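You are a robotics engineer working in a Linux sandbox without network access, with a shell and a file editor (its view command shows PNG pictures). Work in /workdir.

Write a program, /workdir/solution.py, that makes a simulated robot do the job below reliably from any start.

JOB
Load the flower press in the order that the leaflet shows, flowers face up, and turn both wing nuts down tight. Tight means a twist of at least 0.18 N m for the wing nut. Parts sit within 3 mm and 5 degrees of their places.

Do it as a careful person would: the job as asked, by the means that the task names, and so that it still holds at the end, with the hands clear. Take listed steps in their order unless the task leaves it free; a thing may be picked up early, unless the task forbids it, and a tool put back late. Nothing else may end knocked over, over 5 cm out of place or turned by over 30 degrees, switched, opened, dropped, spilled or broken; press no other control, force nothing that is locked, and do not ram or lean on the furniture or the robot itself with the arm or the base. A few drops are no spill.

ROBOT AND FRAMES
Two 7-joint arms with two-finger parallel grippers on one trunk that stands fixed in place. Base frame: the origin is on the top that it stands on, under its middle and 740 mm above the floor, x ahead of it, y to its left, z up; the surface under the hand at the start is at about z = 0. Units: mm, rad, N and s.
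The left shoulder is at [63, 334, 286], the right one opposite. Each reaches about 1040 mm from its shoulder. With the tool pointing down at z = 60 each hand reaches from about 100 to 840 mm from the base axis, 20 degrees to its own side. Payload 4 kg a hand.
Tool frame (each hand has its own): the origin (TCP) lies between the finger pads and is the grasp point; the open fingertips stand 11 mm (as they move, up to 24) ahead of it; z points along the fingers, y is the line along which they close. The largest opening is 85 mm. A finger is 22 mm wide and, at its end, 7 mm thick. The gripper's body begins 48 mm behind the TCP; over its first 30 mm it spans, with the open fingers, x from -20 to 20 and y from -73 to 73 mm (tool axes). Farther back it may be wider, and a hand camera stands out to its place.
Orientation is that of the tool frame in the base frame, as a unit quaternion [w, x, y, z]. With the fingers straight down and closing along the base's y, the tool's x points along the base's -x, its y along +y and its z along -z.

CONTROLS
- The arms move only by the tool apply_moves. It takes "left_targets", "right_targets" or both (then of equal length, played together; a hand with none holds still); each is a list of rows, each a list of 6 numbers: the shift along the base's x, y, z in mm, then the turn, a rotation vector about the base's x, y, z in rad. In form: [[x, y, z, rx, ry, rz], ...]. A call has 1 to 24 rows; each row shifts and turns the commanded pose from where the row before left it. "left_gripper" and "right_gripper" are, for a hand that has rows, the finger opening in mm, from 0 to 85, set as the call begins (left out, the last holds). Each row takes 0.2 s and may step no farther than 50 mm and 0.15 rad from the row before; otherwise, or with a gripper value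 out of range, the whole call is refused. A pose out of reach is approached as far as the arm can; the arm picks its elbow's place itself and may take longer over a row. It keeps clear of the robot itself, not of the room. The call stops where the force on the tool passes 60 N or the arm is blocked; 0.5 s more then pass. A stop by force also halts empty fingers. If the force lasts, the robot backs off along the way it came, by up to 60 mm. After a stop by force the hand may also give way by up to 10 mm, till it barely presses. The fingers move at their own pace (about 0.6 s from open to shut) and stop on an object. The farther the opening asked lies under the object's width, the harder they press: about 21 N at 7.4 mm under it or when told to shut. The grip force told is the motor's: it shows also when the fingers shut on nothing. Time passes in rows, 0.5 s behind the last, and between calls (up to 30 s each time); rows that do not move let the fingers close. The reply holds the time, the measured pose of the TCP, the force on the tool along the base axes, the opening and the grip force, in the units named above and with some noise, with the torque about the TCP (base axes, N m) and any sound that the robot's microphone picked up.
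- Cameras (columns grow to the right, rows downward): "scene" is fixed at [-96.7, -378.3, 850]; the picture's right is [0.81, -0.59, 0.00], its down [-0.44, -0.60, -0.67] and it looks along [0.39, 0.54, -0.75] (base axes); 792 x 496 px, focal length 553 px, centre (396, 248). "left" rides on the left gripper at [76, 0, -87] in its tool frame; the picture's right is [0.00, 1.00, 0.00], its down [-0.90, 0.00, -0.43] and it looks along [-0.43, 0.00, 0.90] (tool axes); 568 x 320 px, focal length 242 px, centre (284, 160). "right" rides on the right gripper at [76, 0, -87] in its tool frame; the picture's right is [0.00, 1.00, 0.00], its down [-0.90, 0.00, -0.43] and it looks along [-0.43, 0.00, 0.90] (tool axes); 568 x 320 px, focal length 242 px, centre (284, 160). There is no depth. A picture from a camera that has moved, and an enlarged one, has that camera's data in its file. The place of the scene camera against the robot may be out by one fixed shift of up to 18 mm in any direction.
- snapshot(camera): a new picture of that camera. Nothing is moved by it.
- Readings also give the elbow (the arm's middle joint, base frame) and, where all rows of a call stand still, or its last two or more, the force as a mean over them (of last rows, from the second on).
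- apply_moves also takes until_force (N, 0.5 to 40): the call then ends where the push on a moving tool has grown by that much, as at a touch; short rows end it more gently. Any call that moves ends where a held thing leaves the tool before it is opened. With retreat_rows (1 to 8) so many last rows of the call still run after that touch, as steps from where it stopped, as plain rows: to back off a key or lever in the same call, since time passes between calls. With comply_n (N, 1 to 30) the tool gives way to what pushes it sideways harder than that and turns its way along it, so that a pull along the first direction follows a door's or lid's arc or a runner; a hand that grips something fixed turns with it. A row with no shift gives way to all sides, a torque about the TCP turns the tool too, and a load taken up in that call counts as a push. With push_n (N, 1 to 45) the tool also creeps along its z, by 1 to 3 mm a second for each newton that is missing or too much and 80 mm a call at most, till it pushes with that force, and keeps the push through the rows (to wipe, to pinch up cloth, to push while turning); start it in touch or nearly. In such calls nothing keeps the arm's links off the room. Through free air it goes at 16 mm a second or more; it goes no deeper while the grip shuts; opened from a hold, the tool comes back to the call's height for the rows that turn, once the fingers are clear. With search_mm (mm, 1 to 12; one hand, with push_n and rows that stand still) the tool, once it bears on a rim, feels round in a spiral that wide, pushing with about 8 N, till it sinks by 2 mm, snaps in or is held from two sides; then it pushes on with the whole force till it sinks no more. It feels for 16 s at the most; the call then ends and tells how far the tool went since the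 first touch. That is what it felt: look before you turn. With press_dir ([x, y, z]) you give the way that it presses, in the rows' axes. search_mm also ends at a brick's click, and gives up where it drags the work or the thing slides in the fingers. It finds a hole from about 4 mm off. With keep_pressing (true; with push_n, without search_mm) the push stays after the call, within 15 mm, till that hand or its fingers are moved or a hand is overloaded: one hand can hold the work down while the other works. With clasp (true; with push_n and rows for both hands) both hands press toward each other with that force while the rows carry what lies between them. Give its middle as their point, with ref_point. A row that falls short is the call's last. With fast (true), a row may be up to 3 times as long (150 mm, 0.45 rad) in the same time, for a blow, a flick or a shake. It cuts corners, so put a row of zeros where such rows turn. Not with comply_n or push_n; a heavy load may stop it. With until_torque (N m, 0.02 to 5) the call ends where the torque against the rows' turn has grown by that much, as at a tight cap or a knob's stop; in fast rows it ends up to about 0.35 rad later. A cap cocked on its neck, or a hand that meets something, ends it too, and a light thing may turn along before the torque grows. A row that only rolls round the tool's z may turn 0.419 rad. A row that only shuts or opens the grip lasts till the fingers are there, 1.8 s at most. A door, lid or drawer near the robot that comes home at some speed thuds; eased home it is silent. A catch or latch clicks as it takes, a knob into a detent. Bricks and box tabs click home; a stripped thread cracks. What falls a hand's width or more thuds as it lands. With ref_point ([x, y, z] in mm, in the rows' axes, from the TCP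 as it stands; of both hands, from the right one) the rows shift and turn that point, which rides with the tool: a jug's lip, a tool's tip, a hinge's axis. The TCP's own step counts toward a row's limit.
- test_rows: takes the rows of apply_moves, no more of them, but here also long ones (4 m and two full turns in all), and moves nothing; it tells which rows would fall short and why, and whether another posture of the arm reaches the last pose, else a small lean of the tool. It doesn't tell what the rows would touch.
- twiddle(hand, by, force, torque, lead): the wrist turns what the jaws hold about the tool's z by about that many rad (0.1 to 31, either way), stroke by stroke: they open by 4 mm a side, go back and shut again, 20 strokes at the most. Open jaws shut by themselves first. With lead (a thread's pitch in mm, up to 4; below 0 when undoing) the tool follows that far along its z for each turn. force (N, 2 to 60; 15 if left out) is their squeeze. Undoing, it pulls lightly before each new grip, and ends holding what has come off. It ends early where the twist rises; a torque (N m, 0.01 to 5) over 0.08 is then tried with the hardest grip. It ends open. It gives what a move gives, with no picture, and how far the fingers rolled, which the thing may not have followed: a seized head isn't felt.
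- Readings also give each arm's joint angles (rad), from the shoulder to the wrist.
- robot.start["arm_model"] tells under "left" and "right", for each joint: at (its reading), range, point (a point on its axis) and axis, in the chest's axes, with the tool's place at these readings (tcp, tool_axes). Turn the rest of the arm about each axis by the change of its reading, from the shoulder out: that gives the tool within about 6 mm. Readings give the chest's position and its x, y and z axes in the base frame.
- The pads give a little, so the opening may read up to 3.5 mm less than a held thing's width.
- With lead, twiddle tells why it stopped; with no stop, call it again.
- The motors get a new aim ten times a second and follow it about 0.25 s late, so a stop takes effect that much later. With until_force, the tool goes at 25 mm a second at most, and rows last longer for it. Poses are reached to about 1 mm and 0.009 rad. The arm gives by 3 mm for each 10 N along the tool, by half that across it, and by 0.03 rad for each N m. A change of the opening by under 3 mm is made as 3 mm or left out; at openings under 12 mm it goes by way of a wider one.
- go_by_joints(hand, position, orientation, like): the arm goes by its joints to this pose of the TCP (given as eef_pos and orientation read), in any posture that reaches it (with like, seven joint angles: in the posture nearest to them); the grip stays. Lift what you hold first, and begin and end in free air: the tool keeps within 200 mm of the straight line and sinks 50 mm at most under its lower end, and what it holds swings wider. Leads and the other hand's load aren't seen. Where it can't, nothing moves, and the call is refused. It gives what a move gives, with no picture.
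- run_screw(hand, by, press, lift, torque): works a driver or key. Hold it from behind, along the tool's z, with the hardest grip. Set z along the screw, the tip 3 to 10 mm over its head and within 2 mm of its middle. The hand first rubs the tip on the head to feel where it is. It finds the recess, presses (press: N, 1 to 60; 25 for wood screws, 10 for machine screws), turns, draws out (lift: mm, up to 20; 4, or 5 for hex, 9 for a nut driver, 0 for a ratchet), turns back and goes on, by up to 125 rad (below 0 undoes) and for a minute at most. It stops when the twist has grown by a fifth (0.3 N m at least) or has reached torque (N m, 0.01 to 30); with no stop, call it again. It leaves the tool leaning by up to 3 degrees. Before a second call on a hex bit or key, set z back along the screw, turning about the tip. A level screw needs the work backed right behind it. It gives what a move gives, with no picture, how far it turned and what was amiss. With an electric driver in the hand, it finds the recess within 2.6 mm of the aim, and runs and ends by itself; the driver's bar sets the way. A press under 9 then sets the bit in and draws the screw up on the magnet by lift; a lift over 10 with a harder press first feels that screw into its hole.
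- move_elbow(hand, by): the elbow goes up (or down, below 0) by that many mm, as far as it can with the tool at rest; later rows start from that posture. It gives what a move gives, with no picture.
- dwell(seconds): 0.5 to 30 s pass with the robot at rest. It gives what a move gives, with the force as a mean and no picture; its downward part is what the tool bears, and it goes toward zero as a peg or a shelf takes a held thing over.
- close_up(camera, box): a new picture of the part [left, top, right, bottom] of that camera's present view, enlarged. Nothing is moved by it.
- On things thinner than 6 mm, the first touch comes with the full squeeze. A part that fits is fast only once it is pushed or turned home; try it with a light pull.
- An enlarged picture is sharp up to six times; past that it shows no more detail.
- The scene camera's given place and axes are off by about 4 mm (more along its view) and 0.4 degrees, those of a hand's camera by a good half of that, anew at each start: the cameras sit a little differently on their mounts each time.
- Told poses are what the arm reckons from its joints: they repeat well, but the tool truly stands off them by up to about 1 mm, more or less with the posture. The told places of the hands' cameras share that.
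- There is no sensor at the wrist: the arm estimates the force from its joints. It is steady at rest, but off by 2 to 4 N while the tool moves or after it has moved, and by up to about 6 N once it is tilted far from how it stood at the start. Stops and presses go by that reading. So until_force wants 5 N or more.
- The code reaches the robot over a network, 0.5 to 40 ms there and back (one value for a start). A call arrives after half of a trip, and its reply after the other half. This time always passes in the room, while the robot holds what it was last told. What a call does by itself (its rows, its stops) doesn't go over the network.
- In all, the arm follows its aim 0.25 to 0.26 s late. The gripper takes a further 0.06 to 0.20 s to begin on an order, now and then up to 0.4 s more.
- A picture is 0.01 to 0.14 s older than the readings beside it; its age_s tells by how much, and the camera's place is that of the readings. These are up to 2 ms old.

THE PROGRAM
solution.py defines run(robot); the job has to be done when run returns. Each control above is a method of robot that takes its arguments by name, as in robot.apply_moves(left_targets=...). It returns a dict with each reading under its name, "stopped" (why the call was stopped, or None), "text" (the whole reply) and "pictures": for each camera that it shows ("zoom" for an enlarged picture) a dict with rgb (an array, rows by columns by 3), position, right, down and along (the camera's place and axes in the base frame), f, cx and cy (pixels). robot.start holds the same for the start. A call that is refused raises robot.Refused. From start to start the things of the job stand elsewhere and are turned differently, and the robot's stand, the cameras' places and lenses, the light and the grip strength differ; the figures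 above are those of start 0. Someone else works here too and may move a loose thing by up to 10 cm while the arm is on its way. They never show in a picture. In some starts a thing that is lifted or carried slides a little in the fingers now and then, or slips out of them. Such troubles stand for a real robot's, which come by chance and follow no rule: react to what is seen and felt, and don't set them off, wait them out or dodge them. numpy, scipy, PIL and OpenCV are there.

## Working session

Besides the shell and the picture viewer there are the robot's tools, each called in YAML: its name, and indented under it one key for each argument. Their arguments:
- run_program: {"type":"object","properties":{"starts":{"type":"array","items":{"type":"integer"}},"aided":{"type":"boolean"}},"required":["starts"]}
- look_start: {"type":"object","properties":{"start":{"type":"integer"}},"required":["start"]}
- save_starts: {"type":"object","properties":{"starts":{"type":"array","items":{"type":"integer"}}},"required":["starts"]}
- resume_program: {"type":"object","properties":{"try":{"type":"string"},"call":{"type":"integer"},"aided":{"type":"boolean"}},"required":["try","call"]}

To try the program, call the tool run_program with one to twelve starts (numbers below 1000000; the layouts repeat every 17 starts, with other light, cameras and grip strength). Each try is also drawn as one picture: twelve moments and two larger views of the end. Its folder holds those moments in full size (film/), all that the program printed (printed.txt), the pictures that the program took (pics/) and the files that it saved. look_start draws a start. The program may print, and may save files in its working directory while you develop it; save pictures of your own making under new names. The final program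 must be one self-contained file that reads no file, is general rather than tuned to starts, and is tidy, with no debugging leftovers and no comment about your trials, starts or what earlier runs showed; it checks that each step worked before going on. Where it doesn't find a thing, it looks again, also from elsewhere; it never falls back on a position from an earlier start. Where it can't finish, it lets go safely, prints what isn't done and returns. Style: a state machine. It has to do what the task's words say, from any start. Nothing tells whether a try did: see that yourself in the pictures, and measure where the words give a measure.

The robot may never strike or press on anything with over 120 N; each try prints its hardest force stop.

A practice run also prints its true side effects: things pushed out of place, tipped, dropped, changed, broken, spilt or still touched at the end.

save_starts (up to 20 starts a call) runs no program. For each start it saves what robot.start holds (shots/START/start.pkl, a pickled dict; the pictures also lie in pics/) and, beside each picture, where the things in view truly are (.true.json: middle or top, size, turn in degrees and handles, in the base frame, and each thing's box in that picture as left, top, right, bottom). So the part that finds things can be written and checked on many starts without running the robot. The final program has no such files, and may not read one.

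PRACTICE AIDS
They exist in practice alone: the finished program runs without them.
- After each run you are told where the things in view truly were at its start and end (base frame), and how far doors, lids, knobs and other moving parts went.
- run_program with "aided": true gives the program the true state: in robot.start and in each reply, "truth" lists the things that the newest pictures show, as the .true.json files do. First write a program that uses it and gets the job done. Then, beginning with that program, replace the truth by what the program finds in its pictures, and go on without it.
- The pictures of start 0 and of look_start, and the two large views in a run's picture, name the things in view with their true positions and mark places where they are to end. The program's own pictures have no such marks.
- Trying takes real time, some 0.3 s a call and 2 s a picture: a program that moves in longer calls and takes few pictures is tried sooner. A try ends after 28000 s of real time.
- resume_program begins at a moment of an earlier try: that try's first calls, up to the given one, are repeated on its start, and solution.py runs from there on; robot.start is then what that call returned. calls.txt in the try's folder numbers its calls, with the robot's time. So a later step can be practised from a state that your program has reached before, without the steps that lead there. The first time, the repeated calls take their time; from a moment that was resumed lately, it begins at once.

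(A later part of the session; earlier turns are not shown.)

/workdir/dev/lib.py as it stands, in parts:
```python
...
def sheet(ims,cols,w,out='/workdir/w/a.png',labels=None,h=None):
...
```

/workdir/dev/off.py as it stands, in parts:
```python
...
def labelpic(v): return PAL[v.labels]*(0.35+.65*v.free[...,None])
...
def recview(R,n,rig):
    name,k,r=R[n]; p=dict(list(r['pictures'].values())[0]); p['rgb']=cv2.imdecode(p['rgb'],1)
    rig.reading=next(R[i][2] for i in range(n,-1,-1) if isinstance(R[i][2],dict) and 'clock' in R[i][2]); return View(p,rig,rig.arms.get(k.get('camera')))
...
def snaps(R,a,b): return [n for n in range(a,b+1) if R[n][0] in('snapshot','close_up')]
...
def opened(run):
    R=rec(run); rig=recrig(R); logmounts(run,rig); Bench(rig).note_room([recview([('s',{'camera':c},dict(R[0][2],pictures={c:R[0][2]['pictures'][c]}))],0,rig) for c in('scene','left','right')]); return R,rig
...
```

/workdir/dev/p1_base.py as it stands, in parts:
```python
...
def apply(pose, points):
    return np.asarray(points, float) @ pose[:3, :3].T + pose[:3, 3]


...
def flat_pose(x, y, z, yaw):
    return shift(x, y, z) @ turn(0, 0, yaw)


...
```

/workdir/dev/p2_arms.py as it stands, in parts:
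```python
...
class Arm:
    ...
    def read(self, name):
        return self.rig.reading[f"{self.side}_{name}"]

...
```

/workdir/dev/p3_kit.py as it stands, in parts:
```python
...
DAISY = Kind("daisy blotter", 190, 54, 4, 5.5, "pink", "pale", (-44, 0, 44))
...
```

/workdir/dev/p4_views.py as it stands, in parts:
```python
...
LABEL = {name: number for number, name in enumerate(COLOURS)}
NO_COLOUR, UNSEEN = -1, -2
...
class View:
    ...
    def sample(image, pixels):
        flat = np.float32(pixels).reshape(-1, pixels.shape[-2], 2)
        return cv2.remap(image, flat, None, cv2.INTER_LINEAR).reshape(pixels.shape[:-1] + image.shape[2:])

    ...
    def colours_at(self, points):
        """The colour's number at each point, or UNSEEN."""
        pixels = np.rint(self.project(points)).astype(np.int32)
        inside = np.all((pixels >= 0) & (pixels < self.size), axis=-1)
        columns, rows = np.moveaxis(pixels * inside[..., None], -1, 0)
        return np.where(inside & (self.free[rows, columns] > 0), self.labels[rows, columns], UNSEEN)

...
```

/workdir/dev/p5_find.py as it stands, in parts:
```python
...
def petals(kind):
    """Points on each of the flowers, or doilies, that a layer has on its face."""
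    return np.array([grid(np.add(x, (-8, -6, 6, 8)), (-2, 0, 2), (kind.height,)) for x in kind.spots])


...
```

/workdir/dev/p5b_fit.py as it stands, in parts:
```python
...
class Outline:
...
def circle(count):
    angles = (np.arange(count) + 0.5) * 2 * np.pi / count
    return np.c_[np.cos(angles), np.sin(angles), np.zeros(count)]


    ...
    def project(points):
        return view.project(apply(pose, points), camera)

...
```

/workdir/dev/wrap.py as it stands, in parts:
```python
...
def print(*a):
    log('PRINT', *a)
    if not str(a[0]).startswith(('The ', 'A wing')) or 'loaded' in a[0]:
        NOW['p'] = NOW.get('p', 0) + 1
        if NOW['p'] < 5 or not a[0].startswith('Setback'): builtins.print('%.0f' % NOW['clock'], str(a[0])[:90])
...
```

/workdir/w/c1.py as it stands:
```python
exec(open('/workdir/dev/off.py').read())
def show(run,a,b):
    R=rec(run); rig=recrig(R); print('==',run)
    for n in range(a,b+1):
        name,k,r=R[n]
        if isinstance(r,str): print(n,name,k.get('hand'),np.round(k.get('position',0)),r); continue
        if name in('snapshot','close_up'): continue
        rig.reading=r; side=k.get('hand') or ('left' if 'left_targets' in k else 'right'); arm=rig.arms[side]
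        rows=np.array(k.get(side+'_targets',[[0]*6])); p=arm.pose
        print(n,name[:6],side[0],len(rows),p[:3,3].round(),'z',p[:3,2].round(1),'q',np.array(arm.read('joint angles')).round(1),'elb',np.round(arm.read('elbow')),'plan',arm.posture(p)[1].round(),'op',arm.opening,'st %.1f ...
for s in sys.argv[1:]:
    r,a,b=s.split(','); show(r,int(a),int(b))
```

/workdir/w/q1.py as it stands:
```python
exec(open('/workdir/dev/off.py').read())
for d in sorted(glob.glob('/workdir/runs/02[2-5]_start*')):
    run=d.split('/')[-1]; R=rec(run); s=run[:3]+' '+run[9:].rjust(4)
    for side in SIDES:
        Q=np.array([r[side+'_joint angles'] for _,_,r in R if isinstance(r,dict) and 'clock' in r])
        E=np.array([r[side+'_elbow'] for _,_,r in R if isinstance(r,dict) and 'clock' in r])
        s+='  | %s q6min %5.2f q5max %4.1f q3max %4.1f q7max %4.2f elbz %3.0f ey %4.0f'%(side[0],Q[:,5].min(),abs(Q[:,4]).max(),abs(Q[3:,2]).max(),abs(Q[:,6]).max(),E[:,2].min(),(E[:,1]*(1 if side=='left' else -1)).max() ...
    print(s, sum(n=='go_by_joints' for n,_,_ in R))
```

run_program:
  starts: [127,128,129,130,131,132,133,134,135,136,137,138]

```text
start 127: the program ran to its end; ended at 638 s after 535 calls; force stops 0; side effects: none; picture: runs/026_start127/film.png
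truly, at the start (base frame, mm): press base middle [377.0, -30.0, 30.0], turned -79.0 degrees; vent card middle [415.0, -331.0, 14.0], turned -69.0 degrees; violet blotter middle [183.0, 211.0, 14.0], turned -58.0 degrees; felt pad middle [331.0, 305.0, 14.0], turned -58.0 degrees; daisy blotter middle [333.0, -363.0, 14.0], turned -69.0 degrees; vent card middle [257.0, 258.0, 14.0], turned -58.0 degrees; top board middle [521.0, -323.0, 29.0], turned 105.0 degrees; wing nut middle [266.0, -133.0, 11.0], turned 12.0 degrees; wing nut middle [202.0, 38.0, 11.0], turned 134.0 degrees; flower press leaflet middle [650.0, 23.0, 133.0], turned -79.0 degrees; slatted rest middle [415.0, -331.0, 6.0], turned -69.0 degrees; slatted rest middle [257.0, 258.0, 6.0], turned -58.0 degrees
truly, at the end (base frame, mm): press base middle [377.0, -30.0, 30.0], turned -79.0 degrees; vent card middle [378.0, -30.0, 18.0], turned -79.0 degrees; violet blotter middle [377.0, -31.0, 22.0], turned -79.0 degrees; felt pad middle [377.0, -30.0, 26.0], turned -79.0 degrees; daisy blotter middle [378.0, -30.0, 30.0], turned -79.0 degrees; vent card middle [378.0, -31.0, 34.0], turned -79.0 degrees; top board middle [378.0, -30.0, 53.0], turned 101.0 degrees; wing nut middle [245.0, -72.0, 11.0], turned 60.0 degrees; wing nut middle [311.0, 23.0, 11.0], turned 122.0 degrees; teal letter middle [172.0, 551.0, 42.0], turned -83.0 degrees; wooden bird middle [331.0, 623.0, 22.0], turned -67.0 degrees
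180 Setback: the violet blotter does not show its face
482 Setback: dropped on purpose
526 Setback: dropped on purpose
571 Setback: dropped on purpose
638 Not done: a wing nut is not tight; a wing nut is not tight.

start 128: the program ran to its end; ended at 769 s after 613 calls; force stops 0; side effects: none; picture: runs/026_start128/film.png
truly, at the start (base frame, mm): press base middle [341.0, 76.0, 30.0], turned -79.0 degrees; vent card middle [405.0, -208.0, 14.0], turned -74.0 degrees; violet blotter middle [240.0, 350.0, 14.0], turned -67.0 degrees; felt pad middle [402.0, 418.0, 14.0], turned -67.0 degrees; daisy blotter middle [321.0, -231.0, 14.0], turned -74.0 degrees; vent card middle [321.0, 384.0, 14.0], turned -67.0 degrees; top board middle [492.0, -260.0, 27.0], turned -82.0 degrees; wing nut middle [216.0, -63.0, 11.0], turned -88.0 degrees; wing nut middle [161.0, -36.0, 11.0], turned 153.0 degrees; flower press leaflet middle [615.0, 129.0, 133.0], turned -79.0 degrees; slatted rest middle [405.0, -208.0, 6.0], turned -74.0 degrees; slatted rest middle [321.0, 384.0, 6.0], turned -67.0 degrees
truly, at the end (base frame, mm): press base middle [342.0, 74.0, 30.0], turned -79.0 degrees; vent card middle [343.0, 74.0, 18.0], turned -79.0 degrees; violet blotter middle [342.0, 74.0, 22.0], turned 101.0 degrees; felt pad middle [342.0, 75.0, 26.0], turned -79.0 degrees; daisy blotter middle [343.0, 74.0, 30.0], turned 101.0 degrees; vent card middle [342.0, 74.0, 34.0], turned -79.0 degrees; top board middle [343.0, 75.0, 53.0], turned -79.0 degrees; wing nut middle [439.0, -67.0, 11.0], turned 149.0 degrees; wing nut middle [292.0, 29.0, 11.0], turned -71.0 degrees; teal letter middle [136.0, 657.0, 42.0], turned -83.0 degrees; wooden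 bird middle [295.0, 729.0, 22.0], turned -67.0 degrees
179 Setback: the violet blotter does not show its face
468 Setback: dropped on purpose
517 Setback: the left hand stopped in row 5 (left hand): the held thing left the tool
633 Setback: dropped on purpose
769 Not done: a wing nut is not tight; a wing nut is not tight.

start 129: the program ran to its end; ended at 604 s after 500 calls; force stops 0; side effects: none; picture: runs/026_start129/film.png
truly, at the start (base frame, mm): press base middle [341.0, 146.0, 30.0], turned -79.0 degrees; vent card middle [358.0, -161.0, 14.0], turned -79.0 degrees; violet blotter middle [195.0, 419.0, 14.0], turned -69.0 degrees; felt pad middle [359.0, 482.0, 14.0], turned -69.0 degrees; daisy blotter middle [272.0, -177.0, 14.0], turned -79.0 degrees; vent card middle [277.0, 450.0, 14.0], turned -69.0 degrees; top board middle [432.0, -149.0, 29.0], turned -84.0 degrees; wing nut middle [146.0, -15.0, 11.0], turned 17.0 degrees; slatted rest middle [358.0, -161.0, 6.0], turned -79.0 degrees; slatted rest middle [277.0, 450.0, 6.0], turned -69.0 degrees; flower press leaflet middle [615.0, 200.0, 133.0], turned -79.0 degrees
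truly, at the end (base frame, mm): press base middle [341.0, 147.0, 30.0], turned -79.0 degrees; violet blotter middle [342.0, 146.0, 22.0], turned -79.0 degrees; felt pad middle [341.0, 146.0, 26.0], turned -79.0 degrees; vent card middle [342.0, 147.0, 18.0], turned -79.0 degrees; top board middle [342.0, 147.0, 53.0], turned -79.0 degrees; wing nut middle [431.0, 128.0, 11.0], turned 29.0 degrees; wing nut middle [278.0, 133.0, 11.0], turned 10.0 degrees
247 Setback: the daisy blotter does not show its face
467 Setback: dropped on purpose
493 Setback: the fingers did not close on the wing nut as they should
528 Setback: dropped on purpose
604 Not done: a wing nut is not tight; a wing nut is not tight.

start 130: the program ran to its end; ended at 731 s after 593 calls; force stops 0; side effects: none; picture: runs/026_start130/film.png
truly, at the start (base frame, mm): press base middle [299.0, -19.0, 30.0], turned -65.0 degrees; vent card middle [406.0, -274.0, 14.0], turned -76.0 degrees; violet blotter middle [215.0, 222.0, 14.0], turned -63.0 degrees; felt pad middle [373.0, 301.0, 14.0], turned -63.0 degrees; daisy blotter middle [320.0, -296.0, 14.0], turned -76.0 degrees; vent card middle [294.0, 261.0, 14.0], turned -63.0 degrees; top board middle [491.0, -253.0, 29.0], turned -76.0 degrees; wing nut middle [174.0, 127.0, 11.0], turned 102.0 degrees; wing nut middle [156.0, -65.0, 11.0], turned -50.0 degrees; flower press leaflet middle [615.0, 58.0, 133.0], turned -79.0 degrees; slatted rest middle [406.0, -274.0, 6.0], turned -76.0 degrees; slatted rest middle [294.0, 261.0, 6.0], turned -63.0 degrees
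truly, at the end (base frame, mm): press base middle [298.0, -17.0, 30.0], turned -65.0 degrees; vent card middle [298.0, -16.0, 18.0], turned -64.0 degrees; violet blotter middle [298.0, -17.0, 22.0], turned 115.0 degrees; felt pad middle [297.0, -16.0, 26.0], turned 115.0 degrees; top board middle [298.0, -17.0, 53.0], turned -65.0 degrees; wing nut middle [324.0, 64.0, 11.0], turned 78.0 degrees; wing nut middle [156.0, 41.0, 11.0], turned -119.0 degrees; teal letter middle [136.0, 586.0, 42.0], turned -83.0 degrees; wooden bird middle [295.0, 659.0, 22.0], turned -67.0 degrees; pink letter middle [200.0, 680.0, 42.0], turned -73.0 degrees; purple letter middle [109.0, 673.0, 42.0], turned -76.0 degrees
193 Setback: the violet blotter does not show its face
375 Setback: the daisy blotter is not where it seemed to be
400 Setback: the daisy blotter is not where it seemed to be
437 Setback: the daisy blotter is not where it seemed to be
731 Not done: a wing nut is not tight; a wing nut is not tight.

start 131: the program ran to its end; ended at 637 s after 526 calls; force stops 0; side effects: none; picture: runs/026_start131/film.png
truly, at the start (base frame, mm): press base middle [341.0, 146.0, 30.0], turned -79.0 degrees; vent card middle [448.0, -144.0, 14.0], turned -89.0 degrees; violet blotter middle [188.0, 386.0, 14.0], turned -72.0 degrees; felt pad middle [355.0, 441.0, 14.0], turned -72.0 degrees; daisy blotter middle [361.0, -148.0, 14.0], turned -87.0 degrees; vent card middle [272.0, 414.0, 14.0], turned -72.0 degrees; top board middle [585.0, -224.0, 25.0], turned -17.0 degrees; wing nut middle [182.0, 66.0, 11.0], turned -28.0 degrees; wing nut middle [121.0, 46.0, 11.0], turned 155.0 degrees; slatted rest middle [449.0, -144.0, 6.0], turned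 -87.0 degrees; wooden bird middle [295.0, 800.0, 22.0], turned -67.0 degrees; pink letter middle [199.0, 822.0, 42.0], turned -73.0 degrees; teal letter middle [136.0, 728.0, 42.0], turned -83.0 degrees; flower press leaflet middle [615.0, 200.0, 133.0], turned -79.0 degrees; slatted rest middle [272.0, 414.0, 6.0], turned -72.0 degrees
truly, at the end (base frame, mm): press base middle [341.0, 144.0, 30.0], turned -79.0 degrees; vent card middle [341.0, 144.0, 18.0], turned 101.0 degrees; violet blotter middle [342.0, 143.0, 22.0], turned -79.0 degrees; felt pad middle [341.0, 144.0, 26.0], turned 101.0 degrees; daisy blotter middle [341.0, 145.0, 30.0], turned 101.0 degrees; top board middle [341.0, 145.0, 53.0], turned 101.0 degrees; wing nut middle [394.0, -11.0, 11.0], turned 119.0 degrees; wing nut middle [121.0, 46.0, 11.0], turned 155.0 degrees
269 Setback: the daisy blotter does not show its face
455 Setback: the fingers did not close on the wing nut as they should
503 Setback: dropped on purpose
549 Setback: dropped on purpose
637 Not done: a wing nut is not tight; a wing nut is not tight.

start 132: the program ran to its end; ended at 570 s after 472 calls; force stops 0; side effects: none; picture: runs/026_start132/film.png
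truly, at the start (base frame, mm): press base middle [341.0, 76.0, 30.0], turned -79.0 degrees; vent card middle [252.0, -215.0, 14.0], turned -85.0 degrees; violet blotter middle [229.0, 381.0, 14.0], turned -90.0 degrees; felt pad middle [405.0, 382.0, 14.0], turned -90.0 degrees; daisy blotter middle [164.0, -222.0, 14.0], turned -85.0 degrees; vent card middle [317.0, 382.0, 14.0], turned -90.0 degrees; top board middle [350.0, -303.0, 26.0], turned -78.0 degrees; wing nut middle [185.0, 222.0, 11.0], turned -6.0 degrees; wing nut middle [125.0, 79.0, 11.0], turned 40.0 degrees; flower press leaflet middle [615.0, 129.0, 133.0], turned -79.0 degrees; slatted rest middle [317.0, 382.0, 6.0], turned -90.0 degrees; slatted rest middle [252.0, -215.0, 6.0], turned -85.0 degrees
truly, at the end (base frame, mm): press base middle [341.0, 76.0, 30.0], turned -79.0 degrees; violet blotter middle [340.0, 75.0, 22.0], turned 101.0 degrees; felt pad middle [341.0, 77.0, 26.0], turned -79.0 degrees; top board middle [341.0, 76.0, 53.0], turned -79.0 degrees; wing nut middle [187.0, 45.0, 11.0], turned 60.0 degrees; wing nut middle [275.0, 93.0, 11.0], turned -14.0 degrees; teal letter middle [137.0, 657.0, 42.0], turned -83.0 degrees; wooden bird middle [296.0, 729.0, 22.0], turned -67.0 degrees
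177 Setback: the violet blotter does not show its face
421 Setback: dropped on purpose
468 Setback: dropped on purpose
516 Setback: dropped on purpose
570 Not done: a wing nut is not tight; a wing nut is not tight.

start 133: the program ran to its end; ended at 709 s after 549 calls; force stops 0; side effects: none; picture: runs/026_start133/film.png
truly, at the start (base frame, mm): press base middle [341.0, 146.0, 30.0], turned -79.0 degrees; vent card middle [308.0, -157.0, 14.0], turned -72.0 degrees; violet blotter middle [195.0, 423.0, 14.0], turned -72.0 degrees; felt pad middle [362.0, 478.0, 14.0], turned -72.0 degrees; daisy blotter middle [224.0, -184.0, 14.0], turned -72.0 degrees; vent card middle [278.0, 450.0, 14.0], turned -72.0 degrees; top board middle [379.0, -154.0, 29.0], turned 107.0 degrees; wing nut middle [173.0, 74.0, 11.0], turned 40.0 degrees; wing nut middle [238.0, 32.0, 11.0], turned -95.0 degrees; flower press leaflet middle [615.0, 200.0, 133.0], turned -79.0 degrees; slatted rest middle [308.0, -157.0, 6.0], turned -72.0 degrees; slatted rest middle [278.0, 450.0, 6.0], turned -72.0 degrees
truly, at the end (base frame, mm): press base middle [343.0, 146.0, 30.0], turned -79.0 degrees; violet blotter middle [343.0, 146.0, 22.0], turned 101.0 degrees; felt pad middle [343.0, 148.0, 26.0], turned 101.0 degrees; daisy blotter middle [343.0, 147.0, 30.0], turned -79.0 degrees; vent card middle [343.0, 146.0, 18.0], turned -79.0 degrees; top board middle [343.0, 146.0, 53.0], turned 102.0 degrees; wing nut middle [231.0, -11.0, 11.0], turned 150.0 degrees; wing nut middle [346.0, 120.0, 58.0], turned -148.0 degrees
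178 Setback: the violet blotter does not show its face
242 Setback: the right hand stopped in row 5 (right hand): the arm was blocked (upper arm on s
534 Setback: dropped on purpose
571 Setback: dropped on purpose
709 Not done: a wing nut is not tight; a wing nut is not tight.

start 134: the program ran to its end; ended at 790 s after 672 calls; force stops 0; side effects: none; picture: runs/026_start134/film.png
truly, at the start (base frame, mm): press base middle [124.0, 59.0, 30.0], turned -41.0 degrees; vent card middle [372.0, -157.0, 14.0], turned -101.0 degrees; violet blotter middle [214.0, 379.0, 14.0], turned -57.0 degrees; felt pad middle [362.0, 474.0, 14.0], turned -57.0 degrees; daisy blotter middle [286.0, -142.0, 14.0], turned -100.0 degrees; vent card middle [288.0, 426.0, 14.0], turned -57.0 degrees; top board middle [449.0, -168.0, 29.0], turned 67.0 degrees; wing nut middle [204.0, 125.0, 11.0], turned 107.0 degrees; wing nut middle [264.0, 60.0, 11.0], turned -39.0 degrees; slatted rest middle [373.0, -158.0, 6.0], turned -100.0 degrees; flower press leaflet middle [615.0, 200.0, 133.0], turned -79.0 degrees; slatted rest middle [288.0, 426.0, 6.0], turned -57.0 degrees
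truly, at the end (base frame, mm): press base middle [127.0, 60.0, 30.0], turned -42.0 degrees; vent card middle [127.0, 59.0, 18.0], turned 138.0 degrees; violet blotter middle [127.0, 61.0, 22.0], turned 137.0 degrees; felt pad middle [127.0, 60.0, 26.0], turned 137.0 degrees; daisy blotter middle [127.0, 61.0, 30.0], turned 137.0 degrees; vent card middle [127.0, 60.0, 34.0], turned -43.0 degrees; top board middle [128.0, 61.0, 53.0], turned 138.0 degrees; wing nut middle [300.0, -30.0, 11.0], turned 120.0 degrees; wing nut middle [182.0, 83.0, 11.0], turned 105.0 degrees
265 Setback: the violet blotter does not show its face
642 Setback: dropped on purpose
686 Setback: dropped on purpose
727 Setback: dropped on purpose
790 Not done: a wing nut is not tight; a wing nut is not tight.

start 135: the program ran to its end; ended at 704 s after 536 calls; force stops 0; side effects: none; picture: runs/026_start135/film.png
truly, at the start (base frame, mm): press base middle [333.0, 141.0, 30.0], turned -84.0 degrees; vent card middle [425.0, -120.0, 14.0], turned -76.0 degrees; violet blotter middle [223.0, 433.0, 14.0], turned -86.0 degrees; felt pad middle [398.0, 445.0, 14.0], turned -86.0 degrees; daisy blotter middle [340.0, -141.0, 14.0], turned -76.0 degrees; vent card middle [311.0, 439.0, 14.0], turned -86.0 degrees; top board middle [558.0, -115.0, 28.0], turned -37.0 degrees; wing nut middle [192.0, -44.0, 11.0], turned -172.0 degrees; flower press leaflet middle [615.0, 199.0, 133.0], turned -79.0 degrees; slatted rest middle [311.0, 439.0, 6.0], turned -86.0 degrees; slatted rest middle [425.0, -120.0, 6.0], turned -76.0 degrees
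truly, at the end (base frame, mm): press base middle [333.0, 142.0, 30.0], turned -83.0 degrees; vent card middle [333.0, 142.0, 18.0], turned -83.0 degrees; violet blotter middle [333.0, 142.0, 22.0], turned -83.0 degrees; felt pad middle [333.0, 143.0, 26.0], turned 97.0 degrees; daisy blotter middle [334.0, 143.0, 30.0], turned -83.0 degrees; vent card middle [334.0, 143.0, 34.0], turned -83.0 degrees; top board middle [334.0, 142.0, 53.0], turned 97.0 degrees; wing nut middle [205.0, -50.0, 11.0], turned 0.0 degrees; wing nut middle [339.0, 187.0, 58.0], turned -71.0 degrees
266 Setback: the daisy blotter does not show its face
523 Setback: dropped on purpose
568 Setback: dropped on purpose
641 Setback: dropped on purpose
704 Not done: a wing nut is not tight; a wing nut is not tight.

start 136: the program ran to its end; ended at 827 s after 679 calls; force stops 0; side effects: none; picture: runs/026_start136/film.png
truly, at the start (base frame, mm): press base middle [193.0, 173.0, 30.0], turned 134.0 degrees; vent card middle [383.0, -128.0, 14.0], turned -67.0 degrees; violet blotter middle [176.0, 389.0, 14.0], turned -58.0 degrees; felt pad middle [324.0, 484.0, 14.0], turned -58.0 degrees; daisy blotter middle [302.0, -163.0, 14.0], turned -67.0 degrees; vent card middle [250.0, 437.0, 14.0], turned -58.0 degrees; top board middle [477.0, -197.0, 26.0], turned -87.0 degrees; wing nut middle [128.0, 93.0, 11.0], turned -70.0 degrees; wing nut middle [249.0, 1.0, 11.0], turned -29.0 degrees; flower press leaflet middle [607.0, 185.0, 133.0], turned -82.0 degrees; slatted rest middle [250.0, 437.0, 6.0], turned -58.0 degrees; slatted rest middle [383.0, -128.0, 6.0], turned -67.0 degrees
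truly, at the end (base frame, mm): press base middle [193.0, 172.0, 30.0], turned 134.0 degrees; vent card middle [193.0, 171.0, 18.0], turned -47.0 degrees; violet blotter middle [193.0, 172.0, 22.0], turned -47.0 degrees; felt pad middle [193.0, 172.0, 26.0], turned -46.0 degrees; daisy blotter middle [193.0, 171.0, 30.0], turned 134.0 degrees; top board middle [193.0, 173.0, 53.0], turned -46.0 degrees; wing nut middle [248.0, 204.0, 11.0], turned 119.0 degrees; wing nut middle [350.0, 209.0, 11.0], turned -30.0 degrees
238 Setback: the left hand stopped in row 7 (left hand): the held thing left the tool
284 Setback: the right hand stopped in row 7 (right hand): the held thing left the tool
345 Setback: the violet blotter does not lie well in the fingers
670 Setback: dropped on purpose
827 Not done: a wing nut is not tight; a wing nut is not tight.

start 137: the program ran to its end; ended at 780 s after 632 calls; force stops 0; side effects: none; picture: runs/026_start137/film.png
truly, at the start (base frame, mm): press base middle [341.0, 76.0, 30.0], turned -79.0 degrees; vent card middle [428.0, -191.0, 14.0], turned -82.0 degrees; violet blotter middle [231.0, 371.0, 14.0], turned -78.0 degrees; felt pad middle [403.0, 407.0, 14.0], turned -78.0 degrees; daisy blotter middle [341.0, -202.0, 14.0], turned -82.0 degrees; vent card middle [317.0, 389.0, 14.0], turned -78.0 degrees; top board middle [565.0, -227.0, 28.0], turned -62.0 degrees; wing nut middle [277.0, -60.0, 11.0], turned -40.0 degrees; flower press leaflet middle [615.0, 129.0, 133.0], turned -79.0 degrees; slatted rest middle [428.0, -191.0, 6.0], turned -82.0 degrees; slatted rest middle [317.0, 389.0, 6.0], turned -78.0 degrees
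truly, at the end (base frame, mm): press base middle [340.0, 82.0, 30.0], turned -75.0 degrees; vent card middle [340.0, 82.0, 18.0], turned -75.0 degrees; top board middle [341.0, 82.0, 53.0], turned -75.0 degrees; wing nut middle [187.0, 47.0, 11.0], turned -150.0 degrees; wing nut middle [343.0, 46.0, 58.0], turned -71.0 degrees; teal letter middle [137.0, 657.0, 42.0], turned -83.0 degrees; wooden bird middle [296.0, 729.0, 22.0], turned -67.0 degrees
187 Setback: the violet blotter does not show its face
240 Setback: the left hand stopped in row 5 (left hand): the held thing left the tool
472 Setback: the right hand stopped in row 4 (right hand): the held thing left the tool
507 Setback: the right hand falls short by 27 mm
780 Not done: a wing nut is not tight; a wing nut is not tight.

start 138: the program ran to its end; ended at 697 s after 537 calls; force stops 0; side effects: none; picture: runs/026_start138/film.png
truly, at the start (base frame, mm): press base middle [341.0, 146.0, 30.0], turned -79.0 degrees; vent card middle [424.0, -113.0, 14.0], turned -84.0 degrees; violet blotter middle [186.0, 401.0, 14.0], turned -62.0 degrees; felt pad middle [341.0, 484.0, 14.0], turned -62.0 degrees; daisy blotter middle [336.0, -123.0, 14.0], turned -84.0 degrees; vent card middle [263.0, 442.0, 14.0], turned -62.0 degrees; top board middle [561.0, -104.0, 25.0], turned 130.0 degrees; wing nut middle [182.0, 83.0, 11.0], turned 151.0 degrees; wing nut middle [214.0, -16.0, 11.0], turned 72.0 degrees; slatted rest middle [424.0, -113.0, 6.0], turned -84.0 degrees; flower press leaflet middle [615.0, 200.0, 133.0], turned -79.0 degrees; slatted rest middle [263.0, 442.0, 6.0], turned -62.0 degrees
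truly, at the end (base frame, mm): 
276 Setback: the daisy blotter does not show its face
492 Setback: dropped on purpose
529 Setback: dropped on purpose
603 Setback: dropped on purpose
697 Not done: a wing nut is not tight; a wing nut is not tight.
```

```bash
cd /workdir; sed -i "s/02\[2-5\]_start/026_start/" w/q1.py; python3 w/q1.py; for s in 130 133 136 137; do echo "== $s"; sed -n '/FLIP/,$p' runs/026_start$s/log.txt | grep -E "FLIP|Setback|handover|measure|closed|spot| grip |is in|turn_over|DROP|GOT" | cut -c1-150 | head -40; done
```

```text
026  127  | l q6min  0.56 q5max  1.6 q3max  1.1 q7max 2.56 elbz 550 ey  356  | r q6min  0.28 q5max  1.6 q3max  1.6 q7max 2.92 elbz 431 ey  525 0
026  128  | l q6min  0.20 q5max  1.7 q3max  1.1 q7max 2.84 elbz 409 ey  384  | r q6min  0.27 q5max  1.8 q3max  0.7 q7max 2.61 elbz 440 ey  380 0
026  129  | l q6min  0.33 q5max  1.7 q3max  1.0 q7max 2.82 elbz 609 ey  417  | r q6min  0.27 q5max  1.7 q3max  0.9 q7max 2.34 elbz 423 ey  407 0
026  130  | l q6min  0.28 q5max  1.6 q3max  1.0 q7max 2.56 elbz 596 ey  367  | r q6min  0.22 q5max  1.6 q3max  1.6 q7max 3.02 elbz 497 ey  528 0
026  131  | l q6min  0.16 q5max  1.6 q3max  0.7 q7max 2.64 elbz 610 ey  458  | r q6min  0.41 q5max  1.7 q3max  0.8 q7max 2.52 elbz 436 ey  391 0
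026  132  | l q6min  0.23 q5max  1.6 q3max  0.9 q7max 2.79 elbz 499 ey  351  | r q6min  0.27 q5max  1.7 q3max  0.8 q7max 2.57 elbz 462 ey  400 0
026  133  | l q6min  0.17 q5max  1.7 q3max  0.7 q7max 2.82 elbz 442 ey  404  | r q6min  0.25 q5max  1.8 q3max  0.7 q7max 2.65 elbz 428 ey  425 0
026  134  | l q6min  0.33 q5max  1.7 q3max  2.6 q7max 3.01 elbz 593 ey  570  | r q6min  0.27 q5max  1.8 q3max  0.8 q7max 2.97 elbz 413 ey  385 0
026  135  | l q6min  0.18 q5max  1.7 q3max  1.2 q7max 2.87 elbz 546 ey  451  | r q6min  0.38 q5max  1.7 q3max  0.8 q7max 2.54 elbz 451 ey  368 0
026  136  | l q6min  0.43 q5max  1.7 q3max  0.9 q7max 3.00 elbz 596 ey  400  | r q6min  0.32 q5max  1.8 q3max  0.7 q7max 2.51 elbz 419 ey  394 0
026  137  | l q6min  0.39 q5max  1.6 q3max  1.0 q7max 2.96 elbz 555 ey  409  | r q6min  0.34 q5max  1.7 q3max  0.9 q7max 2.61 elbz 381 ey  371 0
026  138  | l q6min  0.16 q5max  1.6 q3max  0.8 q7max 2.85 elbz 582 ey  443  | r q6min  0.28 q5max  1.7 q3max  0.7 q7max 2.53 elbz 415 ey  390 0
== 130
 120  151 FLIP
 120  151 STATE turn_over
 134  173 handover -1.12 1.44
 148  193 PRINT Setback: the violet blotter does not show its face
 149  194 spot [412.48  88.07  10.6 ] 1.57 0.17
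 173  233 measure violet blotter 0.96 0.13 [412.21  59.24   0.  ] [89.79  0.  ] False
 173  233 grip 0.37 left violet blotter 0 0 0 68
 176  235 measure violet blotter 0.94 0.12 [412.03  59.13   0.  ] [89.75  0.  ] False
 179  239 closed 54.00
 181  240 STATE turn_over
 195  262 handover -0.61 1.21
 226  298 PRINT The violet blotter is in the press.
 237  313 measure felt pad 0.98 0.10 [372.23 301.24  12.  ] [116.25   0.  ] True
 237  313 grip 1.09 left felt pad 0 0 0 68
 240  316 measure felt pad 0.96 0.09 [372.29 301.23  12.  ] [116.33   0.  ] True
 243  320 closed 54.00
 282  356 PRINT The felt pad is in the press.
 296  375 measure daisy blotter 0.00 0.12 [ 320.39 -295.74   12.  ] [103.94   0.  ] False
 296  375 PRINT Setback: the daisy blotter is not where it seemed to be
 313  397 measure daisy blotter 0.94 0.19 [ 320.49 -295.64   12.  ] [103.92   0.  ] True
 313  397 grip 2.85 right daisy blotter -12 0 0.35 68
 316  400 measure daisy blotter 0.00 0.16 [ 320.56 -295.67   12.  ] [103.86   0.  ] True
 316  400 PRINT Setback: the daisy blotter is not where it seemed to be
 333  421 measure daisy blotter 0.96 0.11 [ 320.53 -295.58   12.  ] [104.01   0.  ] True
 333  421 grip 5.26 right daisy blotter 0 0 0.20 63
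 344  437 measure daisy blotter 0.00 0.11 [ 340.45 -289.79   12.  ] [104.23   0.  ] False
 344  437 PRINT Setback: the daisy blotter is not where it seemed to be
 360  457 measure daisy blotter 0.97 0.10 [ 340.05 -289.89   12.  ] [104.2   0. ] True
 360  457 grip 5.50 right daisy blotter 12 0 0.20 68
 363  460 measure daisy blotter 0.96 0.08 [ 340.17 -289.78   12.  ] [104.28   0.  ] True
 367  464 closed 54.00
 387  483 PRINT The daisy blotter is in the press.
 394  490 measure vent card 0.96 0.07 [293.62 261.5   12.  ] [116.62   0.  ] True
 394  490 grip 0.46 right vent card 0 0 0 68
 397  492 measure vent card 0.94 0.07 [293.76 261.54  12.  ] [116.59   0.  ] True
 403  498 closed 54.00
 419  512 PRINT The vent card is in the press.
 426  518 measure top board 0.96 0.21 [ 491.71 -253.09   12.  ] [103.98   0.  ] True
 426  518 grip 0.35 right top board 0 0 0 72
 429  520 measure top board 0.94 0.12 [ 491.46 -252.89   12.  ] [103.91   0.  ] True
== 133
 103  127 FLIP
 103  127 STATE turn_over
 117  154 handover -8.45 1.04
 132  178 PRINT Setback: the violet blotter does not show its face
 132  178 spot [ 530.81 -166.46   13.52] -1.05 0.15
 155  223 measure violet blotter 0.95 0.09 [ 519.84 -146.38    0.  ] [119.93   0.  ] False
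 155  223 grip 0.40 right violet blotter 0 3.14 0 68
 158  225 measure violet blotter 0.93 0.08 [ 519.7  -146.44    0.  ] [119.9   0. ] False
 161  229 closed 54.00
 163  232 STATE turn_over
 169  242 STOP apply_moves stopped in row 5 (right hand): the arm was blocked (upper arm on something outside); the commanded pose is now the measured
 169  242 PRINT Setback: the right hand stopped in row 5 (right hand): the arm was blocked (upper arm on something outside)
 169  242 spot [ 664.1  -216.68   19.42] 2.09 0.01
 192  283 measure violet blotter 0.98 0.07 [ 664.24 -216.29    0.  ] [119.89   0.  ] False
 192  283 grip 0.47 right violet blotter 0 3.14 0 68
 195  285 measure violet blotter 0.91 0.05 [ 664.05 -216.53    0.  ] [119.9   0. ] False
 198  290 closed 54.00
 200  291 STATE turn_over
 214  314 handover -1.02 0.97
 245  353 PRINT The violet blotter is in the press.
 253  361 measure felt pad 0.96 0.08 [361.95 477.64  12.  ] [108.28   0.  ] True
 253  361 grip 0.90 left felt pad 0 0 0.20 68
 256  363 measure felt pad 0.91 0.08 [362.32 477.73  12.  ] [108.42   0.  ] True
 260  368 closed 54.00
 284  393 PRINT The felt pad is in the press.
 291  400 measure daisy blotter 0.96 0.12 [ 224.05 -184.58   12.  ] [108.22   0.  ] True
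 291  400 grip 0.97 left daisy blotter 0 3.14 0.20 68
 294  402 measure daisy blotter 0.95 0.09 [ 223.93 -184.71   12.  ] [108.32   0.  ] True
 297  406 closed 54.00
 317  423 PRINT The daisy blotter is in the press.
 330  440 measure vent card 0.99 0.11 [ 307.48 -156.92   12.  ] [108.21   0.  ] True
 330  440 grip 1.64 right vent card 0 3.14 0.20 59
 333  442 measure vent card 0.98 0.09 [ 307.51 -156.81   12.  ] [108.16   0.  ] True
 340  450 closed 54.00
 368  479 PRINT The vent card is in the press.
 375  484 measure top board 0.97 0.21 [ 384.98 -153.09   12.  ] [104.56   0.  ] True
 375  484 grip 0.99 right top board 0 0 0 72
 378  487 measure top board 0.94 0.12 [ 384.98 -152.85   12.  ] [104.52   0.  ] True
 381  491 closed 58.00
 401  510 PRINT The top board is in the press.
== 136
 114  143 FLIP
 114  143 STATE turn_over
 127  165 handover -34.34 1.40
 136  178 spot [385.29  53.99  12.52] -2.62 0.12
 161  223 measure violet blotter 0.86 0.11 [382.23  52.42   0.  ] [29.75  0.  ] False
 161  223 grip 0.36 left violet blotter 0 0 0 68
 164  225 measure violet blotter 0.92 0.07 [382.81  52.29   0.  ] [30.03  0.  ] False
 167  229 closed 54.10
 169  231 STATE turn_over
 173  238 STOP apply_moves stopped in row 7 (left hand): the held thing left the tool; the commanded pose is now the measured one
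 173  238 PRINT Setback: the left hand stopped in row 7 (left hand): the held thing left the tool
 173  238 spot [175.13 -53.91  19.32] -1.57 0.02
 192  270 measure violet blotter 0.92 0.09 [362.54 -75.98  12.77] [123.7    6.84] False
 192  270 grip 0.99 right violet blotter 0 3.14 0 68
 195  272 measure violet blotter 0.68 0.07 [362.88 -75.79  13.07] [123.41   6.68] False
 199  276 closed 54.10
 201  278 STATE turn_over
 204  284 STOP apply_moves stopped in row 7 (right hand): the held thing left the tool; the commanded pose is now the measured one
 204  284 PRINT Setback: the right hand stopped in row 7 (right hand): the held thing left the tool
 221  303 measure violet blotter 0.93 0.07 [ 401.75 -168.63   24.14] [40.98  4.06] False
 221  303 grip 0.51 right violet blotter 0 0 0 68
 224  305 measure violet blotter 0.95 0.05 [ 401.85 -168.66   24.43] [41.    4.54] False
 228  310 closed 54.10
 230  311 STATE turn_over
 243  332 handover -4.89 1.22
 252  345 PRINT Setback: the violet blotter does not lie well in the fingers
 252  345 spot [362.77  62.4   13.03] -2.09 0.11
 277  387 measure violet blotter 0.95 0.11 [379.37  92.86   0.  ] [60.1  0. ] True
 277  387 grip 0.42 right violet blotter 0 0 0 68
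 280  389 measure violet blotter 0.94 0.07 [379.79  93.09   0.  ] [60.17  0.  ] True
 285  395 closed 54.10
 308  417 PRINT The violet blotter is in the press.
 324  438 measure felt pad 0.92 0.20 [324.25 484.48  12.  ] [122.91   0.  ] True
 324  438 grip 2.87 left felt pad 0 0 0.35 68
 327  442 measure felt pad 0.85 0.17 [324.53 484.6   12.  ] [122.91   0.  ] True
 331  446 closed 54.10
 383  495 PRINT The felt pad is in the press.
 399  516 measure daisy blotter 0.93 0.11 [ 295.24 -167.49   12.  ] [112.62   0.  ] True
 399  516 grip 0.60 right daisy blotter 0 3.14 0.20 68
 404  520 measure daisy blotter 0.94 0.09 [ 295.18 -167.47   12.  ] [112.55   0.  ] True
== 137
 118  146 FLIP
 118  146 STATE turn_over
 131  168 handover -5.62 0.80
 145  187 PRINT Setback: the violet blotter does not show its face
 146  188 spot [162.31 -76.26  10.59] -2.10 0.17
 168  225 measure violet blotter 0.98 0.09 [174.81 -55.35   0.  ] [60.1  0. ] False
 168  225 grip 0.34 left violet blotter 0 0 0 68
 171  227 measure violet blotter 0.94 0.08 [174.97 -55.47   0.  ] [60.19  0.  ] False
 174  231 closed 54.00
 176  232 STATE turn_over
 181  240 STOP apply_moves stopped in row 5 (left hand): the held thing left the tool; the commanded pose is now the measured one
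 181  240 PRINT Setback: the left hand stopped in row 5 (left hand): the held thing left the tool
 198  260 measure violet blotter 0.93 0.15 [275.5  -23.89  12.43] [157.41  16.24] True
 198  260 grip 2.85 right violet blotter 24 0 0.35 68
 221  291 measure violet blotter 0.90 0.14 [274.43 -30.25  11.45] [158.46  20.36] True
 221  291 grip 3.85 right violet blotter 24 0 0.35 63
 232  307 measure violet blotter 0.96 0.13 [267.77 -47.19   6.44] [156.88  11.1 ] True
 232  307 grip 2.50 right violet blotter 0 0 0 68
 243  321 measure violet blotter 0.92 0.09 [269.75 -41.09   6.03] [158.35  10.17] True
 243  321 grip 4.11 right violet blotter 12 0 0 68
 254  338 measure violet blotter 0.96 0.11 [272.73 -32.67   0.  ] [156.23   0.  ] True
 254  338 grip 5.92 right violet blotter 12 0 0 59
 257  340 measure violet blotter 0.93 0.06 [272.51 -32.48   0.  ] [156.26   0.  ] True
 260  344 closed 54.00
 277  360 PRINT The violet blotter is in the press.
 289  376 measure felt pad 0.95 0.10 [402.3  406.25  12.  ] [101.83   0.  ] True
 289  376 grip 0.87 left felt pad 0 0 0 68
 292  378 measure felt pad 0.92 0.09 [402.61 406.25  12.  ] [101.87   0.  ] True
 297  383 closed 54.00
 320  407 PRINT The felt pad is in the press.
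 332  421 measure daisy blotter 0.97 0.12 [ 339.82 -204.73   12.  ] [97.98  0.  ] True
 332  421 grip 0.62 right daisy blotter 0 3.14 0.20 68
 335  423 measure daisy blotter 0.93 0.10 [ 339.78 -205.01   12.  ] [98.  0.] True
 341  430 closed 54.00
 366  456 PRINT The daisy blotter is in the press.
 373  464 measure vent card 0.97 0.21 [317.27 388.54  12.  ] [101.85   0.  ] True
 373  464 grip 0.86 right vent card 0 0 0.35 68
 376  466 measure vent card 0.92 0.16 [317.31 388.46  12.  ] [101.83   0.  ] True
 380  470 closed 54.00
 381  472 STOP apply_moves stopped in row 4 (right hand): the held thing left the tool; the commanded pose is now the measured one
```

```bash
cd /workdir; python3 w/c1.py 026_start133,160,172; grep -B14 -A3 "did not close" runs/026_start131/log.txt | cut -c1-200; grep -B14 -A3 "did not close" runs/026_start129/log.txt | cut -c1-200;  grep -B12 -A8 "falls short" runs/026_start137/log.txt | cut -c1-200
```

```text
== 026_start133
160 apply_ r 5 [ 520. -146.   19.] z [ 0. -0. -1.] q [ 0.3  0.8 -0.1  1.7  0.1  0.7 -1.5] elb [ 349. -236.  577.] plan [ 341. -218.  578.] op 68.0 st 0.0  []
161 apply_ r 1 [ 520. -147.   20.] z [ 0. -0. -1.] q [ 0.3  0.8 -0.1  1.7  0.1  0.7 -1.5] elb [ 348. -236.  578.] plan [ 341. -218.  579.] op 54.0 st 0.0  []
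162 apply_ r 5 [ 520. -146.  106.] z [ 0. -0. -1.] q [ 0.3  0.7 -0.1  1.6  0.1  0.9 -1.5] elb [ 305. -252.  619.] plan [ 298. -235.  620.] op 54.0 st 0.0  []
164 apply_ r 3 [ 520. -146.  207.] z [ 0. -0. -1.] q [ 0.3  0.5 -0.1  1.5  0.1  1.1 -1.5] elb [ 263. -270.  649.] plan [ 256. -252.  650.] op 54.0 st 0.0  []
165 apply_ r 7 [ 458. -143.  282.] z [ 0. -0. -1.] q [ 0.2  0.4 -0.3  1.5  0.1  1.3 -0.7] elb [ 202. -305.  681.] plan [ 184. -272.  684.] op 54.0 st 0.0  []
166 apply_ r 7 [ 397. -148.  358.] z [-0. -0. -1.] q [ 0.1  0.2 -0.5  1.5  0.1  1.5  0.1] elb [ 142. -328.  699.] plan [ 123. -296.  701.] op 54.0 st 0.0  []
167 apply_ r 2 [ 380. -150.  380.] z [ 0. -0. -1.] q [ 0.1  0.2 -0.5  1.5  0.1  1.5  0.4] elb [ 124. -331.  702.] plan [ 106. -304.  703.] op 54.0 st 0.0  []
168 apply_ r 7 [391.   0. 380.] z [ 0.   0.8 -0.6] q [-0.2  0.2 -0.6  1.9 -0.9  1.   1.1] elb [ 125. -352.  701.] plan [ 114. -316.  703.] op 54.0 st 0.1  []
169 apply_ r 5 [378.   3. 380.] z [-0.  1. -0.] q [-0.4  0.5 -0.7  2.2 -1.6  1.2  2.1] elb [ 250. -425.  649.] plan [ 236. -317.  668.] op 54.0 st 0.8 (right hand): the arm was blocked (upper arm on somet []
170 move_e r 1 [378.   3. 380.] z [-0.  1. -0.] q [-0.2  0.5 -0.3  2.2 -1.6  1.4  2.1] elb [ 240. -363.  665.] plan [ 236. -317.  668.] op 54.0 st 0.8  ['right hand out of reach, approached as far as the arm can: row 1']
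171 apply_ r 7 [388. -30. 382.] z [ 0.   0.6 -0.8] q [ 0.1  0.1 -0.2  1.7 -0.6  1.2  0.8] elb [ 104. -330.  704.] plan [  99. -316.  705.] op 54.0 st 0.0  []
172 apply_ r 5 [ 379. -148.  384.] z [-0.  0. -1.] q [ 0.3  0.1 -0.3  1.5  0.   1.5  0.4] elb [ 115. -319.  703.] plan [ 107. -304.  703.] op 54.0 st 0.0  []
 366  437 press 0.00 1.00 [340.76 145.32   0.36] 100.86 False False
 366  437 inspect 0.93 True [-1.05  0.87  0.56 -0.   -0.   -0.  ]
 366  437 STATE count_layer
 366  437 PRINT The top board is in the press.
 366  437 STATE choose
 366  437 choose wing nut [183.29  64.76   0.  ] True 0.60 right wing nut 0 2.75 0 40
 366  437 STATE examine
 374  444 measure wing nut 0.87 0.00 [181.12  66.81   0.  ] [152.15   0.  ] True
 374  444 grip 0.39 right wing nut 0 2.75 0 40
 374  444 STATE pick
 377  447 measure wing nut 0.85 0.00 [181.53  66.81   0.  ] [152.15   0.  ] True
 380  452 down 0.59 1.39
 382  454 STOP apply_moves stopped in row 5 (right hand): the force on the tool changed by as much as was asked; the commanded pose now lies on the row's line, as far along as t
 382  454 flange 30.70 24.10 18.50 [0.1, -0.8, 0.6]
 383  455 PRINT Setback: the fingers did not close on the wing nut as they should
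 383  455 STATE recover
 385  457 STATE survey
 394  468 leaflet 0.89 [527.2  184.93]
 389  467 PRINT Setback: dropped on purpose
 389  467 STATE recover
 389  467 STATE survey
 395  473 leaflet 0.90 [530.   173.17]
 395  473 survey [340.92 146.78   0.55] ('wing', [129.0, 186.0], 1.0, True) ('wing', [356.0, 107.0], 0.97, True)
 395  473 STATE choose
 395  473 choose wing nut [129.49 185.67   0.  ] True 0.50 right wing nut 0 -0.39 0 40
 395  473 STATE examine
 403  482 measure wing nut 0.90 0.00 [126.34 186.68   0.  ] [48.08  0.  ] True
 403  482 grip 0.48 right wing nut 0 -0.39 0 40
 403  482 STATE pick
 406  485 measure wing nut 0.66 0.00 [127.92 184.87   7.43] [46.43  0.  ] True
 408  489 down -0.24 0.87
 410  492 flange 36.90 28.50 18.00 [-1.0, 0.6, 1.0]
 411  493 PRINT Setback: the fingers did not close on the wing nut as they should
 411  493 STATE recover
 413  495 STATE survey
 420  502 leaflet 0.93 [529.25 183.  ]
 381  472 STATE put_back
 382  473 spot [319.3 381.7  29.7] 1.77 0.01
 384  477 STOP apply_moves stopped in row 17 (right hand): the force on the tool changed by as much as was asked; the commanded pose now lies on the row's line, as far along as 
 385  478 STATE survey
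 393  487 leaflet 0.80 [527.42  99.5 ]
 393  487 survey [340.    81.6    0.44] ('vent', [314.0, 385.0], 1.0, True) ('wing', [270.0, -87.0], 1.0, True) ('top ', [560.0, -226.0], 1.0, True) ('wing', [178.0, 145.0], 0.97, True) ('vent', [307.
 393  487 STATE choose
 393  487 choose vent card [313.63 384.74  10.  ] True 3.57 right vent card -12 0 0.35 63
 393  487 STATE examine
 402  501 measure vent card 0.96 0.18 [314.88 388.18  12.  ] [101.51   0.  ] True
 402  501 grip 3.27 right vent card -12 0 0.35 63
 402  501 STATE drag
 407  507 PRINT Setback: the right hand falls short by 27 mm
 407  507 STATE recover
 407  507 STATE survey
 414  514 leaflet 0.81 [524.33 101.33]
 414  514 survey [340.    81.6    0.44] ('vent', [314.0, 385.0], 1.0, True) ('wing', [178.0, 145.0], 1.0, True) ('wing', [270.0, -86.0], 1.0, True) ('top ', [561.0, -225.0], 1.0, True) ('vent', [309.0
 414  514 STATE choose
 414  514 choose vent card [309.17 124.05  10.  ] True 4.05 right vent card 0 3.14 0 68
 414  514 STATE examine
 418  522 STATE choose
```

```bash
cd /workdir; cat > w/f1.py <<'E'
exec(open('/workdir/dev/off.py').read())
R,rig=opened('026_start130')
ims=[]
pose=flat_pose(320.5,-295.7,12,np.radians(103.9))
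for n in snaps(R,292,316):
    if R[n][1].get('camera')!='right': continue
    v=recview(R,n,rig); P=apply(pose,petals(DAISY)); L=v.colours_at(P)
    print(n,[(np.sum(s!=UNSEEN),np.mean(s==LABEL['pale']).round(2)) for s in L], v.sample(v.tones,v.project(P)).reshape(-1,3).mean(0))
    a=v.rgb.copy(); b=labelpic(v)
    for u in v.project(P.reshape(-1,3)): cv2.circle(b,tuple(np.int32(u+.5)),0,(255,0,0),-1)
    ims+=[a,b]
sheet(ims[:8],2,568)
E
python3 w/f1.py
```

```text
293 [(np.int64(12), np.float64(1.0)), (np.int64(12), np.float64(1.0)), (np.int64(12), np.float64(1.0))] [-0.08 -0.07  0.56]
296 [(np.int64(12), np.float64(0.0)), (np.int64(12), np.float64(0.0)), (np.int64(12), np.float64(0.0))] [ 0.   -0.06  0.54]
303 [(np.int64(12), np.float64(1.0)), (np.int64(12), np.float64(1.0)), (np.int64(12), np.float64(1.0))] [ 0.03 -0.14  0.71]
308 [(np.int64(12), np.float64(1.0)), (np.int64(12), np.float64(1.0)), (np.int64(12), np.float64(1.0))] [-0.08 -0.04  0.51]
310 [(np.int64(12), np.float64(1.0)), (np.int64(12), np.float64(1.0)), (np.int64(12), np.float64(1.0))] [-0.08 -0.06  0.54]
313 [(np.int64(12), np.float64(1.0)), (np.int64(12), np.float64(0.67)), (np.int64(12), np.float64(0.0))] [-0.05 -0.06  0.53]
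316 [(np.int64(12), np.float64(0.0)), (np.int64(12), np.float64(0.0)), (np.int64(12), np.float64(0.0))] [-0.02 -0.08  0.56]
```

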